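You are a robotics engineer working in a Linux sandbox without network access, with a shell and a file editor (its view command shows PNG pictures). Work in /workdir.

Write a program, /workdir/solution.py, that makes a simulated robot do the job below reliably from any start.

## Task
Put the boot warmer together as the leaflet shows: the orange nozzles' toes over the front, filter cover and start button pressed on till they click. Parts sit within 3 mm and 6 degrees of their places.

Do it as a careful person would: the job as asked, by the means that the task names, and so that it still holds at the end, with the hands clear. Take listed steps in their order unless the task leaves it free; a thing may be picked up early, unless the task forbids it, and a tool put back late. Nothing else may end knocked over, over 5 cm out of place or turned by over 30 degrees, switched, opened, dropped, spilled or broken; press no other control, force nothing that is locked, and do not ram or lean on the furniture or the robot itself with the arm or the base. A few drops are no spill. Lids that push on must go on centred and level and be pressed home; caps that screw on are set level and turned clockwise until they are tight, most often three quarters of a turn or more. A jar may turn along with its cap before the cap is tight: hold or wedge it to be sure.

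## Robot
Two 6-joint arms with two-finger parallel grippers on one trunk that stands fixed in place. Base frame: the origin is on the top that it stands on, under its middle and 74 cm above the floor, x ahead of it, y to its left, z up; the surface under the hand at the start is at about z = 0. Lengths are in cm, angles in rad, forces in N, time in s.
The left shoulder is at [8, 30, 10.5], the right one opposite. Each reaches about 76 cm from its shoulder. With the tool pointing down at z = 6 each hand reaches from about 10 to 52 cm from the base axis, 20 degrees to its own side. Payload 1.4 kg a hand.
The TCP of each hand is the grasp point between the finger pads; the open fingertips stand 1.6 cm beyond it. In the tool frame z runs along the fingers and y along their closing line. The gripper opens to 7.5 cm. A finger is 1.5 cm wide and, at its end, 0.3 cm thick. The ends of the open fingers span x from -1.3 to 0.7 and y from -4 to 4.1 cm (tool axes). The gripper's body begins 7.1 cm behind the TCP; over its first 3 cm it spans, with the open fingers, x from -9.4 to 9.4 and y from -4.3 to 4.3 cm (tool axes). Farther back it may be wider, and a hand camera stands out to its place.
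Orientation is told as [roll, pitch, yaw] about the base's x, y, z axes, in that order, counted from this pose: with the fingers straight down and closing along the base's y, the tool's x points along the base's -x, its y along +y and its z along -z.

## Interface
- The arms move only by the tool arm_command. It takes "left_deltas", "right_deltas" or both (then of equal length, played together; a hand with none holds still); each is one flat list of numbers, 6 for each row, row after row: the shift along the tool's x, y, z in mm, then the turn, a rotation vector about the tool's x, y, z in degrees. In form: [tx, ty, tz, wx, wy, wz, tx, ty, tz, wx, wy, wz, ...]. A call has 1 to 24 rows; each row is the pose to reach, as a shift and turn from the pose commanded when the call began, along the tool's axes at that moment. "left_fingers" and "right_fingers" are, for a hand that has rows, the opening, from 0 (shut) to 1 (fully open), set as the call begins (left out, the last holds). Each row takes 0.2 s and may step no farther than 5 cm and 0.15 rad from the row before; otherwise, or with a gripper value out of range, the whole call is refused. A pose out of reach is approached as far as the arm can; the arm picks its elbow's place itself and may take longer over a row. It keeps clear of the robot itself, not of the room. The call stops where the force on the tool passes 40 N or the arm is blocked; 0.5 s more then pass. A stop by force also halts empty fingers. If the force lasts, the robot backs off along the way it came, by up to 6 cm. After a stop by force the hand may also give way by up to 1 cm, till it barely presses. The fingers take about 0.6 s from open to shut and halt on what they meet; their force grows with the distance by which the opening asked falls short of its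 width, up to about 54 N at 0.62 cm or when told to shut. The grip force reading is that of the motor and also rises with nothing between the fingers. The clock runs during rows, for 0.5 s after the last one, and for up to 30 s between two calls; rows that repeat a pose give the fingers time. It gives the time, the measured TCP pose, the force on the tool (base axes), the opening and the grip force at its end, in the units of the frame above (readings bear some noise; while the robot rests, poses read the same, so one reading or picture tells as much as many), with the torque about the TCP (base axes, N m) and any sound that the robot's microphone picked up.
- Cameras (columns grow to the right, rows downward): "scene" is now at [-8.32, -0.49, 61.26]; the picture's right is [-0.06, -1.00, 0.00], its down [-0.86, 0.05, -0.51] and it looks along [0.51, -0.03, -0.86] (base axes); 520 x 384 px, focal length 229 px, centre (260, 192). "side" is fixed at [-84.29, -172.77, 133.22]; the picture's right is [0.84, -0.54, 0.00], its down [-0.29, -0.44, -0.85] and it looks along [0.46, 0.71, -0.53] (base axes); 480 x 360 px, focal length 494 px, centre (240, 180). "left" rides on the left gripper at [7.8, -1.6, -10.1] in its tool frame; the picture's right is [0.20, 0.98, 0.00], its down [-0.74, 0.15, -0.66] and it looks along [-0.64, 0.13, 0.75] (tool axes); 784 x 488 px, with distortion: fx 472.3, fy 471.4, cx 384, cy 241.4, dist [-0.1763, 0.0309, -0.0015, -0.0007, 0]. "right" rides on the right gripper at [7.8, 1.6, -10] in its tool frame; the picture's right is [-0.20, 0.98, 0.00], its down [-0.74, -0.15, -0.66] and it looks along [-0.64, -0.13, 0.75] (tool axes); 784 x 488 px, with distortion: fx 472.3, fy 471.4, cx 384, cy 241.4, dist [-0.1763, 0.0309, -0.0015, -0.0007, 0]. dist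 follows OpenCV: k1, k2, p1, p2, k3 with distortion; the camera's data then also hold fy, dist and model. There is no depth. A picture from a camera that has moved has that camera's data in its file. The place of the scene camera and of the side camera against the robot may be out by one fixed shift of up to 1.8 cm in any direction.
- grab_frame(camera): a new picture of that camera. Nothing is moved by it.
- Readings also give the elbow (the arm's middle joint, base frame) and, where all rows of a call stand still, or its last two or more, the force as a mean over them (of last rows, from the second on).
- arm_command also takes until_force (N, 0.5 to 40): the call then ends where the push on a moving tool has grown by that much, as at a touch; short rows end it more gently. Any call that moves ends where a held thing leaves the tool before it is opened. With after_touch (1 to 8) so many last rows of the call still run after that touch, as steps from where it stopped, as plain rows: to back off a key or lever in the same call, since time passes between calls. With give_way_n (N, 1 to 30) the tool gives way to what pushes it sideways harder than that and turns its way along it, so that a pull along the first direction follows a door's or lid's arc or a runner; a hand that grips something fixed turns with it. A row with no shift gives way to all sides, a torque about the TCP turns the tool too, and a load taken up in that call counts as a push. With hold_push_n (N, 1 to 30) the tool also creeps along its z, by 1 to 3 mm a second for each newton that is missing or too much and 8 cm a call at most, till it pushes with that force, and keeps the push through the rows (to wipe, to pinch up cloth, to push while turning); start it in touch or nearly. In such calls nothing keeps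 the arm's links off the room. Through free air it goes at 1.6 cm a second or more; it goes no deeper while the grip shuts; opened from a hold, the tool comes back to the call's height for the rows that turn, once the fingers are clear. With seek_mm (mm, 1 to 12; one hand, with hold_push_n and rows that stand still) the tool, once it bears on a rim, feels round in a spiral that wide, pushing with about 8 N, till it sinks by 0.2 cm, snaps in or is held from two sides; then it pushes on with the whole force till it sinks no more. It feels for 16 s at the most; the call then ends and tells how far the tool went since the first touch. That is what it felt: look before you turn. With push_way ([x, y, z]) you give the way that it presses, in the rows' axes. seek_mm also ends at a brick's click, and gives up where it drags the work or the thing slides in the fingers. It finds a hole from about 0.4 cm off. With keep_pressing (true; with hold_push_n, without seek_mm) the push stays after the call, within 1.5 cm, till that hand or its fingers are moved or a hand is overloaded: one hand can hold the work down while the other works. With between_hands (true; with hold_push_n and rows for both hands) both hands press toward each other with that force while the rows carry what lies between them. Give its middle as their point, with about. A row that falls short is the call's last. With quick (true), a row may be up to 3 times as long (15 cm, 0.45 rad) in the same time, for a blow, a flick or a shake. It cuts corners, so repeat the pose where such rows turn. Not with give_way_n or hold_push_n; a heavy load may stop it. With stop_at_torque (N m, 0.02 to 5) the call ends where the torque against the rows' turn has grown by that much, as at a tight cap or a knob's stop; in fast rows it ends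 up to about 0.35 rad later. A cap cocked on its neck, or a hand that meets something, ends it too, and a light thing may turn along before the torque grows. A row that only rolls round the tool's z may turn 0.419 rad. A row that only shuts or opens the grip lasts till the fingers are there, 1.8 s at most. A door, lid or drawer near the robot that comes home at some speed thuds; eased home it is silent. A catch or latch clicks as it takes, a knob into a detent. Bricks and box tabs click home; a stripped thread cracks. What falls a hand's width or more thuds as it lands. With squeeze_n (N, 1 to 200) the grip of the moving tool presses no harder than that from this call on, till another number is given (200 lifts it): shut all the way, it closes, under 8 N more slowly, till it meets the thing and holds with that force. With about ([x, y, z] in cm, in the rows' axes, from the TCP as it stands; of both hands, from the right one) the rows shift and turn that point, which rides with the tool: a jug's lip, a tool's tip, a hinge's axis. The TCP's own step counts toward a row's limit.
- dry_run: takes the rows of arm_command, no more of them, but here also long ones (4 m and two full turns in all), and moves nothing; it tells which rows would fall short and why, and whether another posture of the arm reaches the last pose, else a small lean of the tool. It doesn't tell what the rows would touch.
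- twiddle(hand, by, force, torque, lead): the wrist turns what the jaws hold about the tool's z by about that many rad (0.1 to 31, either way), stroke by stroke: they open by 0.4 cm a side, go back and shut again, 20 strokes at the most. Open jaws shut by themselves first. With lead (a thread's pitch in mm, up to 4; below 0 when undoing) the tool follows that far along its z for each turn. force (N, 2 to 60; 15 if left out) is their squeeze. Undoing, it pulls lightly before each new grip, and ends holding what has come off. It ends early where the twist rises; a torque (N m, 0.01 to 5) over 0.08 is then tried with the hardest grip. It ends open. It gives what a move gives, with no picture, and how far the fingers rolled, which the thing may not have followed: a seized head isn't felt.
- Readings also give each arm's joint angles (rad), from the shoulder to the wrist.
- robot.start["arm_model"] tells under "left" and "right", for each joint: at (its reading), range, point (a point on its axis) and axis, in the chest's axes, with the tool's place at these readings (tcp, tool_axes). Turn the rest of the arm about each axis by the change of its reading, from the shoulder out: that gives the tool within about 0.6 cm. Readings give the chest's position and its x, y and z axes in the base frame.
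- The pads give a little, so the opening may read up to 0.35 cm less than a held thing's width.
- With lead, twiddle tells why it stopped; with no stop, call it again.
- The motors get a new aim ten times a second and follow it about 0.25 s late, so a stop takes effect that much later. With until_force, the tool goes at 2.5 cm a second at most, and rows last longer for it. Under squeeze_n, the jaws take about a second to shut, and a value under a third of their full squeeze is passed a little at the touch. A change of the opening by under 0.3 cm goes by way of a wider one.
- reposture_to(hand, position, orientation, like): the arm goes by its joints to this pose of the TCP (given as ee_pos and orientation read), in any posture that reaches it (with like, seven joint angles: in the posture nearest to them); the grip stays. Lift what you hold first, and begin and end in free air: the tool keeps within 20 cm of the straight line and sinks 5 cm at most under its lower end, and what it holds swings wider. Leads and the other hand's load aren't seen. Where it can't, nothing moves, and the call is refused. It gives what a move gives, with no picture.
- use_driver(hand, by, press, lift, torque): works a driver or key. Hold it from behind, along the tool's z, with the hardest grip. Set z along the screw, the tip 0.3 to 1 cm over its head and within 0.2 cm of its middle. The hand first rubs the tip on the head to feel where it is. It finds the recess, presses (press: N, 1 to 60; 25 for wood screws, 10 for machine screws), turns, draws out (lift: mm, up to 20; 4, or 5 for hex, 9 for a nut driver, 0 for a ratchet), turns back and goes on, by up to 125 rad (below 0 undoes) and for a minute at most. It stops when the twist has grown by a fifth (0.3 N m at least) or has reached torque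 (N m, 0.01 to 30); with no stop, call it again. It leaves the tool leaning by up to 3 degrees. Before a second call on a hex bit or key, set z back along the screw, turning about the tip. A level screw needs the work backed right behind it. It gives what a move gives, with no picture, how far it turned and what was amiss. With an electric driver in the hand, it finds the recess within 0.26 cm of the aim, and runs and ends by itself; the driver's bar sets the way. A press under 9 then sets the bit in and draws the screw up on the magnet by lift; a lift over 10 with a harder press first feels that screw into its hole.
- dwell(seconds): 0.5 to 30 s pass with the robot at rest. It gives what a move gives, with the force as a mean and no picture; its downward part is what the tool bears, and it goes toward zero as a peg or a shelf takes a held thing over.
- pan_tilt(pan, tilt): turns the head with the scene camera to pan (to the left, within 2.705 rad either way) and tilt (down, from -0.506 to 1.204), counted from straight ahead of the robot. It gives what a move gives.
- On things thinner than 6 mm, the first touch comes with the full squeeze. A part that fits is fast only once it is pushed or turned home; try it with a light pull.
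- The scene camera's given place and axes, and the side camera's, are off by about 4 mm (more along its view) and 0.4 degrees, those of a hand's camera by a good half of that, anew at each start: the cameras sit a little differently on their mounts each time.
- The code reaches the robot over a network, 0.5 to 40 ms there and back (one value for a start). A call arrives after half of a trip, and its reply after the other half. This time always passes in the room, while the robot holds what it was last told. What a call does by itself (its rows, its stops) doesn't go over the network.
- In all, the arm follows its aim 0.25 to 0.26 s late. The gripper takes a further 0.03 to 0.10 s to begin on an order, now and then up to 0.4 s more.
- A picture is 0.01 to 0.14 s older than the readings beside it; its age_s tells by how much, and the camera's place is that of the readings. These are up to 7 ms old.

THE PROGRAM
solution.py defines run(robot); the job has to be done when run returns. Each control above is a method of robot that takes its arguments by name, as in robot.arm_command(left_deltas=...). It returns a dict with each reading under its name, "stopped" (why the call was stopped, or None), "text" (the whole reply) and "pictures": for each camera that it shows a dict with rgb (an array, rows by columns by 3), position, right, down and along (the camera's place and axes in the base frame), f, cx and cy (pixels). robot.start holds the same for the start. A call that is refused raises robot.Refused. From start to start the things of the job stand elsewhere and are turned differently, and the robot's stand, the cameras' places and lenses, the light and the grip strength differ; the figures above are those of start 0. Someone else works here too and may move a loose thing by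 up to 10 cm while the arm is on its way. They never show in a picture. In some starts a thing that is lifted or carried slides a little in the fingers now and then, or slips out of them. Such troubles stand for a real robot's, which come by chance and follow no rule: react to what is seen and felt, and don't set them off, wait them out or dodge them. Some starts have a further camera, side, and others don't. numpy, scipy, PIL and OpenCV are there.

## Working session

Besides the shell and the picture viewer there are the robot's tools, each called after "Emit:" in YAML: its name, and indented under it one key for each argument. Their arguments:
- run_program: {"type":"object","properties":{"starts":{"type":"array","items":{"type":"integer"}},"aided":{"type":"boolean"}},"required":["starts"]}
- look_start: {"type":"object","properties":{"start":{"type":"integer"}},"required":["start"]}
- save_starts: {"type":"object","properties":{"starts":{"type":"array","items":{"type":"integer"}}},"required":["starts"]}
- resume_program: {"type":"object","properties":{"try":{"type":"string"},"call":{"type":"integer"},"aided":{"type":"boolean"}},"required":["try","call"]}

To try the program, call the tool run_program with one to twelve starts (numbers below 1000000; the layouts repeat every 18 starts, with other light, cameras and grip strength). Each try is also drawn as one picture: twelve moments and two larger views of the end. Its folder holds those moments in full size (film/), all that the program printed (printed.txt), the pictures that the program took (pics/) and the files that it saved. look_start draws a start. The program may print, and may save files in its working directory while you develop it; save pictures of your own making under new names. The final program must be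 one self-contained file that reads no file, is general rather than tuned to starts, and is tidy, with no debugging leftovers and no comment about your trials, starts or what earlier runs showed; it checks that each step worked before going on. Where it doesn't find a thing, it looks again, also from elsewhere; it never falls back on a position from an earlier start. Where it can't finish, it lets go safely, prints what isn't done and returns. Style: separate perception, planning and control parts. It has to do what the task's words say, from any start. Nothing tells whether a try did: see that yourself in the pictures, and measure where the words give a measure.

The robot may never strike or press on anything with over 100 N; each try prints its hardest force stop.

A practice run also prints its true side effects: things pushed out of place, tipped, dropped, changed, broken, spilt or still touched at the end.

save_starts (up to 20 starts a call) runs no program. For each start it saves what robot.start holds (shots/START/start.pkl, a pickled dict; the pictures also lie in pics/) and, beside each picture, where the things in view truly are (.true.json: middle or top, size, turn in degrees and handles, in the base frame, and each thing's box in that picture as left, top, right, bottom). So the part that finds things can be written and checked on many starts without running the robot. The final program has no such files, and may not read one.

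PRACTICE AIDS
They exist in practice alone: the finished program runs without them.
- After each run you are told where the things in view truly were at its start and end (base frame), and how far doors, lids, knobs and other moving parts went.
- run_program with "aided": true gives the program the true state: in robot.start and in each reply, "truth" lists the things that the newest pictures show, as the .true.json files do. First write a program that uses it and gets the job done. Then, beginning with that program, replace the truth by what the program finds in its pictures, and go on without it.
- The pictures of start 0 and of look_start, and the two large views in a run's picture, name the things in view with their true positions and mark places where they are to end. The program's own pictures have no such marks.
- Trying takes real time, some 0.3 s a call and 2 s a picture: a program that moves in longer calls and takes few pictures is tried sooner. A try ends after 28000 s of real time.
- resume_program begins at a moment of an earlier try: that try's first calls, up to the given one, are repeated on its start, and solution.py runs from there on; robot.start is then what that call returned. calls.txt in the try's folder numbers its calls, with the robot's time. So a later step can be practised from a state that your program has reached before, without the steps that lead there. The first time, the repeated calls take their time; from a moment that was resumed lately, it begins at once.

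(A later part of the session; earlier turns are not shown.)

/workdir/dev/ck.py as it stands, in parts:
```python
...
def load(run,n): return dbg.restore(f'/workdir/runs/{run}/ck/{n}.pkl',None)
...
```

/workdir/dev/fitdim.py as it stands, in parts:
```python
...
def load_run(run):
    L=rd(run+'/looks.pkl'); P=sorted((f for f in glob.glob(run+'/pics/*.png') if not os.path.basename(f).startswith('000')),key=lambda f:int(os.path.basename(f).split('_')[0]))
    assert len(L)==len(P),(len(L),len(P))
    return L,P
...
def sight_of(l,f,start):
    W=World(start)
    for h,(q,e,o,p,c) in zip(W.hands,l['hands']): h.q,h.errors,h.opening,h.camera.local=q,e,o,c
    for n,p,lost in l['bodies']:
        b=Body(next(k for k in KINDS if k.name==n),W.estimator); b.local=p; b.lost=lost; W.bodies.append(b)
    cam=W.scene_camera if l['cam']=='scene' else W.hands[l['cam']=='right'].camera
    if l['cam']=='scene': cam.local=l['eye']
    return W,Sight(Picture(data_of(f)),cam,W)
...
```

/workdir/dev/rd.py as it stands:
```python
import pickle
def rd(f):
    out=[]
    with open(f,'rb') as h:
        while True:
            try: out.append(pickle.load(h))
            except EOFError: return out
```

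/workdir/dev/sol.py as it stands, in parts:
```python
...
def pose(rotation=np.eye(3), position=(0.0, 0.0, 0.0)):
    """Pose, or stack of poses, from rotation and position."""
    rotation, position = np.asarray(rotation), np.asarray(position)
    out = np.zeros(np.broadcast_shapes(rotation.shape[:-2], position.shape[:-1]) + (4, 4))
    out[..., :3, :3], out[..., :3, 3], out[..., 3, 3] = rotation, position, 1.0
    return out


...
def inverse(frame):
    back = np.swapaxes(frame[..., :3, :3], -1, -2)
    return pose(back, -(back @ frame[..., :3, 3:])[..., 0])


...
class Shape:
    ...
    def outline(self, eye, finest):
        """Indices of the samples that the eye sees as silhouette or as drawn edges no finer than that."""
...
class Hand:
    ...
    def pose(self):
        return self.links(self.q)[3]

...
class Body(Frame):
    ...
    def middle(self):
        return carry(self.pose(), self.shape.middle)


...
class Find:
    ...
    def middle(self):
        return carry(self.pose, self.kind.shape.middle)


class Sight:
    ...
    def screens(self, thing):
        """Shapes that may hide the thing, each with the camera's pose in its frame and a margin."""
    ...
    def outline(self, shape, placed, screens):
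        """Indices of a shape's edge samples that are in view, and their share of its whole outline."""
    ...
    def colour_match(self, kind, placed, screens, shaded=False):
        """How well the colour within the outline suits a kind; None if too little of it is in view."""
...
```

View /workdir/v/a.jpg

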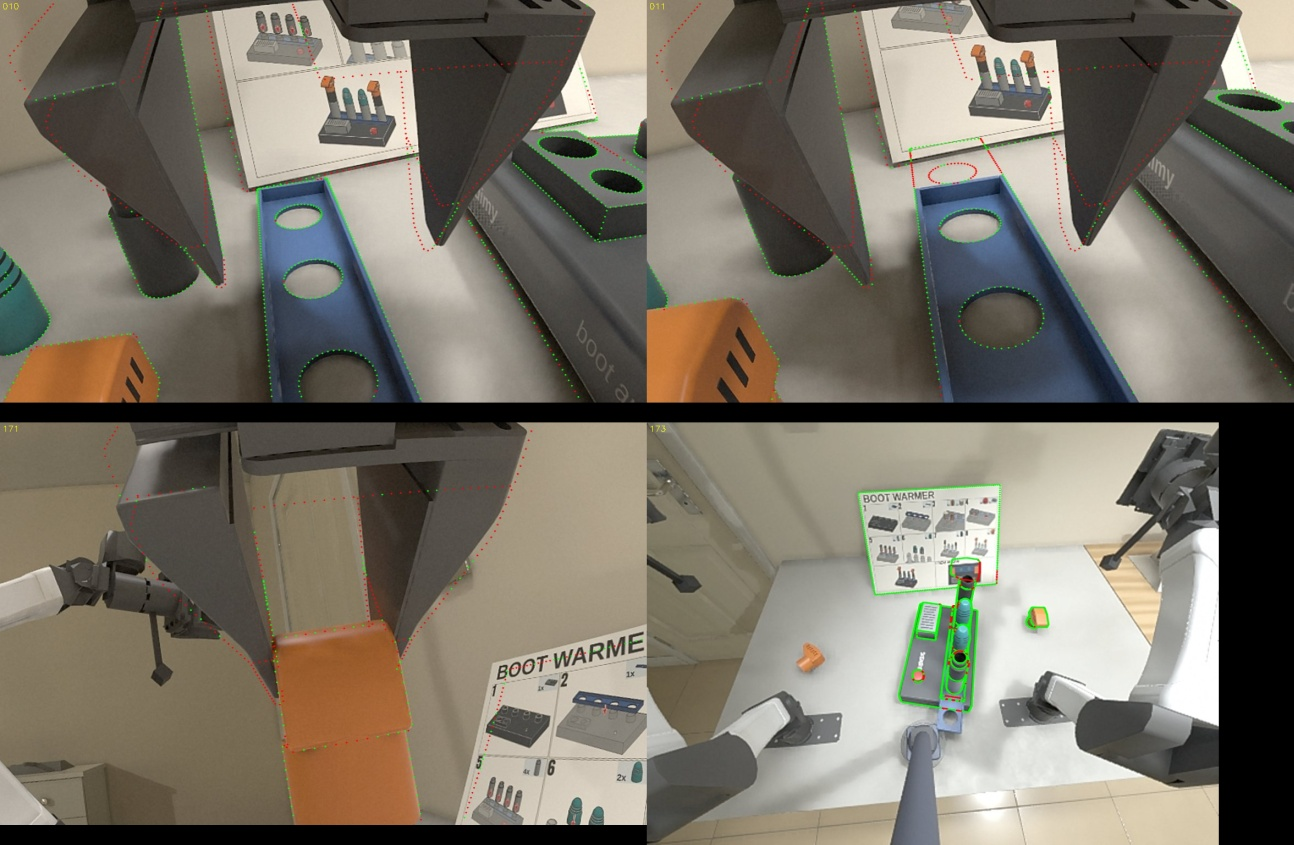

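```bash
cd /workdir; cat > dev/t_sup.py <<'E'
import sys,re,numpy as np,collections
D=collections.defaultdict(list)
for r in sys.argv[1:]:
    for l in open(r+'/log.txt'):
        if ' LOOK ' in l and l.split()[3]=='scene' and 'LOST' not in l:
            for k,s,sh,fl in re.findall(r'(\w+):([\d.]+)/([\d.]+)([*?]*)',l.split('|')[0]):
                if float(sh)>0.4 and not fl: D[k].append((float(s),r[-3:],l.split()[2],sh))
for k,v in D.items():
    a=np.array([x[0] for x in v]); print(k,len(a),np.percentile(a,[0,1,5,50]).round(2),'<.72:',(a<.72).sum(),sorted(v)[:5])
E
python3 dev/t_sup.py runs/016* runs/018* runs/019_start1{44,49,51} runs/022_start15[06] runs/023_start1{46,57,59,61}
cat > dev/t_x.py <<'E'
from fitdim import *
import collections
dbg.LOG[0]=open('/dev/null','w')
start=pickle.load(open('/workdir/shots/0/start.pkl','rb')); D=collections.defaultdict(list)
for run in sys.argv[1:]:
    L,P=load_run('/workdir/runs/'+run)
    for l,f in zip(L,P):
        if l['cam']!='scene' and l['n']%2: continue
        W,s=sight_of(l,f,start)
        for b in W.bodies:
            if b.lost or not b.kind.grips or b.middle()[2]<5.5: continue
            pl=inverse(s.camera.pose())@b.pose(); sc=s.screens(b)
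            if s.outline(b.shape,pl,sc)[1]<0.4: continue
            c=s.colour_match(b.kind,pl,sc,l['cam']!='scene')
            if c is not None: D[l['cam']=='scene',b.kind.name].append((round(float(c),2),run[-3:],l['n']))
for k,v in sorted(D.items()):
    a=np.array([x[0] for x in v]); print(k,len(a),np.percentile(a,[0,5,50]).round(2),sorted(v)[:4])
E
cd dev; python3 t_x.py 023_start158 023_start157 018_start139 > /tmp/o1 & python3 t_x.py 018_start135 018_start141 018_start127 > /tmp/o2; wait; cat /tmp/o1 /tmp/o2
```

```text
base 216 [0.7  0.74 0.8  0.88] <.72: 2 [(0.7, '156', '49', '0.6'), (0.7, '156', '51', '0.5'), (0.74, '138', '37', '0.5'), (0.75, '141', '27', '0.9'), (0.76, '135', '27', '0.9')]
pan 471 [0.71 0.72 0.74 0.87] <.72: 3 [(0.71, '135', '115', '0.7'), (0.71, '135', '87', '0.7'), (0.71, '135', '94', '0.7'), (0.72, '135', '101', '0.7'), (0.72, '135', '122', '0.7')]
grey 1591 [0.62 0.72 0.79 0.89] <.72: 15 [(0.62, '161', '122', '1.0'), (0.62, '161', '209', '0.5'), (0.62, '161', '217', '0.5'), (0.63, '161', '203', '0.5'), (0.65, '161', '130', '1.0')]
black 894 [0.7  0.77 0.79 0.89] <.72: 1 [(0.7, '137', '107', '1.0'), (0.72, '137', '100', '1.0'), (0.75, '127', '57', '1.0'), (0.75, '141', '98', '1.0'), (0.76, '127', '47', '1.0')]
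orang 1034 [0.69 0.73 0.78 0.9 ] <.72: 7 [(0.69, '138', '37', '0.5'), (0.69, '149', '105', '1.0'), (0.71, '143', '119', '1.0'), (0.71, '149', '116', '1.0'), (0.71, '149', '140', '1.0')]
cover 484 [0.67 0.79 0.81 0.91] <.72: 1 [(0.67, '127', '47', '1.0'), (0.73, '127', '59', '1.0'), (0.74, '127', '57', '1.0'), (0.75, '138', '43', '1.0'), (0.78, '127', '66', '1.0')]
teal 1025 [0.68 0.78 0.87 0.97] <.72: 3 [(0.68, '143', '124', '0.6'), (0.69, '143', '131', '0.6'), (0.71, '143', '119', '0.6'), (0.73, '149', '140', '1.0'), (0.73, '161', '217', '0.6')]
air 85 [0.83 0.84 0.87 0.95] <.72: 0 [(0.83, '127', '23', '1.0'), (0.84, '124', '20', '1.0'), (0.85, '127', '16', '1.0'), (0.86, '126', '20', '1.0'), (0.87, '126', '13', '1.0')]
butto 495 [0.72 0.74 0.78 0.87] <.72: 0 [(0.72, '127', '57', '1.0'), (0.72, '127', '73', '1.0'), (0.73, '126', '107', '1.0'), (0.73, '127', '59', '1.0'), (0.73, '127', '66', '1.0')]
cedar 83 [0.76 0.8  0.91 0.95] <.72: 0 [(0.76, '135', '13', '0.9'), (0.81, '156', '49', '0.5'), (0.89, '130', '9', '1.0'), (0.9, '143', '13', '0.7'), (0.91, '130', '16', '1.0')]
(False, 'air filter') 9 [0.11 0.13 0.26] [(0.11, '158', 66), (0.16, '158', 52), (0.17, '158', 54), (0.23, '139', 16)]
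(False, 'black tube') 24 [0.7  0.74 0.83] [(0.7, '139', 108), (0.74, '139', 110), (0.74, '157', 132), (0.75, '158', 156)]
(False, 'cedar cartridge') 13 [0.38 0.39 0.66] [(0.38, '158', 56), (0.4, '158', 52), (0.43, '157', 46), (0.45, '158', 66)]
(False, 'drip pan') 46 [0.15 0.22 0.69] [(0.15, '158', 56), (0.17, '158', 52), (0.18, '158', 54), (0.33, '158', 72)]
(False, 'filter cover') 36 [0.5  0.62 0.87] [(0.5, '139', 40), (0.61, '139', 36), (0.62, '139', 38), (0.66, '139', 44)]
(False, 'grey tube') 90 [0.22 0.68 0.88] [(0.22, '139', 108), (0.58, '158', 98), (0.64, '157', 132), (0.68, '139', 78)]
(False, 'orange nozzle') 18 [0.02 0.48 0.79] [(0.02, '158', 172), (0.56, '158', 186), (0.57, '158', 184), (0.61, '157', 150)]
(False, 'start button') 43 [0.45 0.55 0.82] [(0.45, '139', 52), (0.5, '139', 50), (0.55, '157', 66), (0.56, '139', 48)]
(False, 'teal nozzle') 47 [0.34 0.4  0.73] [(0.34, '139', 108), (0.39, '139', 102), (0.39, '139', 104), (0.41, '139', 110)]
(True, 'air filter') 6 [0.38 0.38 0.76] [(0.38, '157', 33), (0.38, '157', 41), (0.75, '139', 20), (0.77, '139', 33)]
(True, 'black tube') 24 [0.46 0.46 0.82] [(0.46, '158', 159), (0.46, '158', 173), (0.47, '158', 165), (0.47, '158', 179)]
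(True, 'cedar cartridge') 5 [0.63 0.63 0.69] [(0.63, '157', 41), (0.65, '139', 33), (0.69, '158', 58), (0.69, '158', 61)]
(True, 'drip pan') 59 [0.52 0.53 0.64] [(0.52, '139', 117), (0.52, '139', 124), (0.52, '157', 175), (0.53, '157', 167)]
(True, 'filter cover') 58 [0.74 0.84 0.91] [(0.74, '139', 53), (0.77, '139', 51), (0.78, '139', 49), (0.85, '139', 112)]
(True, 'grey tube') 112 [0.46 0.52 0.7 ] [(0.46, '158', 135), (0.5, '158', 187), (0.51, '158', 127), (0.51, '158', 135)]
(True, 'orange nozzle') 12 [0.03 0.03 0.55] [(0.03, '158', 173), (0.03, '158', 179), (0.03, '158', 187), (0.53, '139', 141)]
(True, 'start button') 44 [0.52 0.52 0.72] [(0.52, '158', 95), (0.52, '158', 135), (0.52, '158', 143), (0.52, '158', 173)]
(True, 'teal nozzle') 49 [0.47 0.61 0.67] [(0.47, '158', 187), (0.61, '158', 173), (0.61, '158', 179), (0.62, '158', 143)]
(False, 'air filter') 6 [0.55 0.57 0.72] [(0.55, '127', 26), (0.61, '135', 24), (0.67, '135', 26), (0.76, '141', 24)]
(False, 'black tube') 15 [0.54 0.69 0.8 ] [(0.54, '141', 108), (0.75, '127', 112), (0.76, '127', 116), (0.76, '135', 112)]
(False, 'cedar cartridge') 7 [0.73 0.73 0.75] [(0.73, '127', 20), (0.73, '127', 28), (0.75, '127', 22), (0.75, '135', 26)]
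(False, 'drip pan') 22 [0.54 0.57 0.64] [(0.54, '141', 50), (0.57, '127', 14), (0.59, '127', 54), (0.6, '127', 12)]
(False, 'filter cover') 43 [0.53 0.62 0.86] [(0.53, '135', 34), (0.61, '141', 34), (0.62, '127', 42), (0.65, '127', 38)]
(False, 'grey tube') 87 [0.27 0.57 0.87] [(0.27, '141', 94), (0.31, '141', 94), (0.4, '135', 86), (0.56, '141', 78)]
(False, 'orange nozzle') 13 [0.65 0.7  0.79] [(0.65, '127', 130), (0.73, '127', 142), (0.73, '135', 118), (0.74, '135', 120)]
(False, 'start button') 24 [0.45 0.5  0.74] [(0.45, '135', 54), (0.5, '135', 46), (0.51, '135', 44), (0.52, '135', 52)]
(False, 'teal nozzle') 34 [0.41 0.46 0.72] [(0.41, '135', 128), (0.45, '141', 94), (0.46, '141', 108), (0.55, '127', 130)]
(True, 'air filter') 5 [0.7  0.7  0.87] [(0.7, '127', 30), (0.71, '127', 35), (0.87, '135', 20), (0.87, '141', 27)]
(True, 'black tube') 18 [0.78 0.8  0.83] [(0.78, '141', 105), (0.8, '127', 120), (0.8, '141', 117), (0.81, '127', 125)]
(True, 'cedar cartridge') 6 [0.67 0.67 0.75] [(0.67, '141', 27), (0.68, '141', 20), (0.69, '135', 27), (0.81, '127', 30)]
(True, 'drip pan') 56 [0.46 0.47 0.72] [(0.46, '135', 108), (0.47, '135', 122), (0.47, '135', 129), (0.47, '141', 124)]
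(True, 'filter cover') 50 [0.87 0.87 0.91] [(0.87, '127', 113), (0.87, '127', 120), (0.87, '127', 125), (0.88, '141', 37)]
(True, 'grey tube') 104 [0.51 0.53 0.68] [(0.51, '141', 129), (0.52, '141', 98), (0.52, '141', 117), (0.53, '127', 144)]
(True, 'orange nozzle') 11 [0.35 0.43 0.63] [(0.35, '127', 144), (0.51, '127', 137), (0.52, '127', 132), (0.52, '127', 144)]
(True, 'start button') 40 [0.78 0.79 0.82] [(0.78, '141', 84), (0.79, '141', 49), (0.79, '141', 51), (0.79, '141', 91)]
(True, 'teal nozzle') 41 [0.6  0.61 0.65] [(0.6, '127', 132), (0.6, '127', 137), (0.61, '127', 144), (0.61, '135', 115)]
```

```bash
cd /workdir && wc -l src/* && ls dev runs | head -120
```

```text
   160 src/10_geometry.py
   383 src/20_models.py
   887 src/30_perception.py
   436 src/40_planning.py
   141 src/50_control.py
   411 src/60_job.py
  2418 total
dev:
__pycache__
ba0.py
ba1.pkl
ba1.py
ba2.py
ba2_1.0.pkl
ba2_1.6.pkl
ba2_2.2.pkl
c0.pkl
c1.pkl
cal0.py
cal1.py
cams0.pkl
cand.pkl
ck.py
col.py
dbg.py
ed.py
ex.py
fallback_017.py
faults.json
fba.py
fing.py
fitdim.py
kin.py
leaf.py
lg.py
mont.py
o1.6.txt
o1.txt
o2.2.txt
p0.txt
p1.txt
rd.py
rect.py
scenecams.pkl
sm.py
sol.py
src_ctx6
t_a.py
t_air.py
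t_b.py
t_btn.py
t_cand.py
t_col.py
t_conf.py
t_det.py
t_fall.py
t_ins.py
t_lag.py
t_off.py
t_onb.py
t_p10.py
t_p2.py
t_p3.py
t_p8.py
t_p9.py
t_plan.py
t_rob.py
t_slip.py
t_sup.py
t_x.py
vd.py
vis.py
ws.py

runs:
002_start7
003_start7
004_start7
005_start7
006_start7
007_start7
008_start12
009_start12
010_start12
011_start12
012_start19
012_start30
013_start100
013_start101
013_start103
013_start104
014_start7
015_start100
015_start104
015_start116
015_start124
016_start124
016_start126
016_start128
016_start129
016_start130
016_start131
017_start132
017_start133
018_start127
018_start135
018_start137
018_start138
018_start139
018_start141
018_start142
018_start143
019_start144
019_start146
019_start149
019_start151
020_start145
020_start147
020_start148
020_start150
020_start152
020_start153
021_start147
021_start148
021_start150
021_start153
022_start147
```

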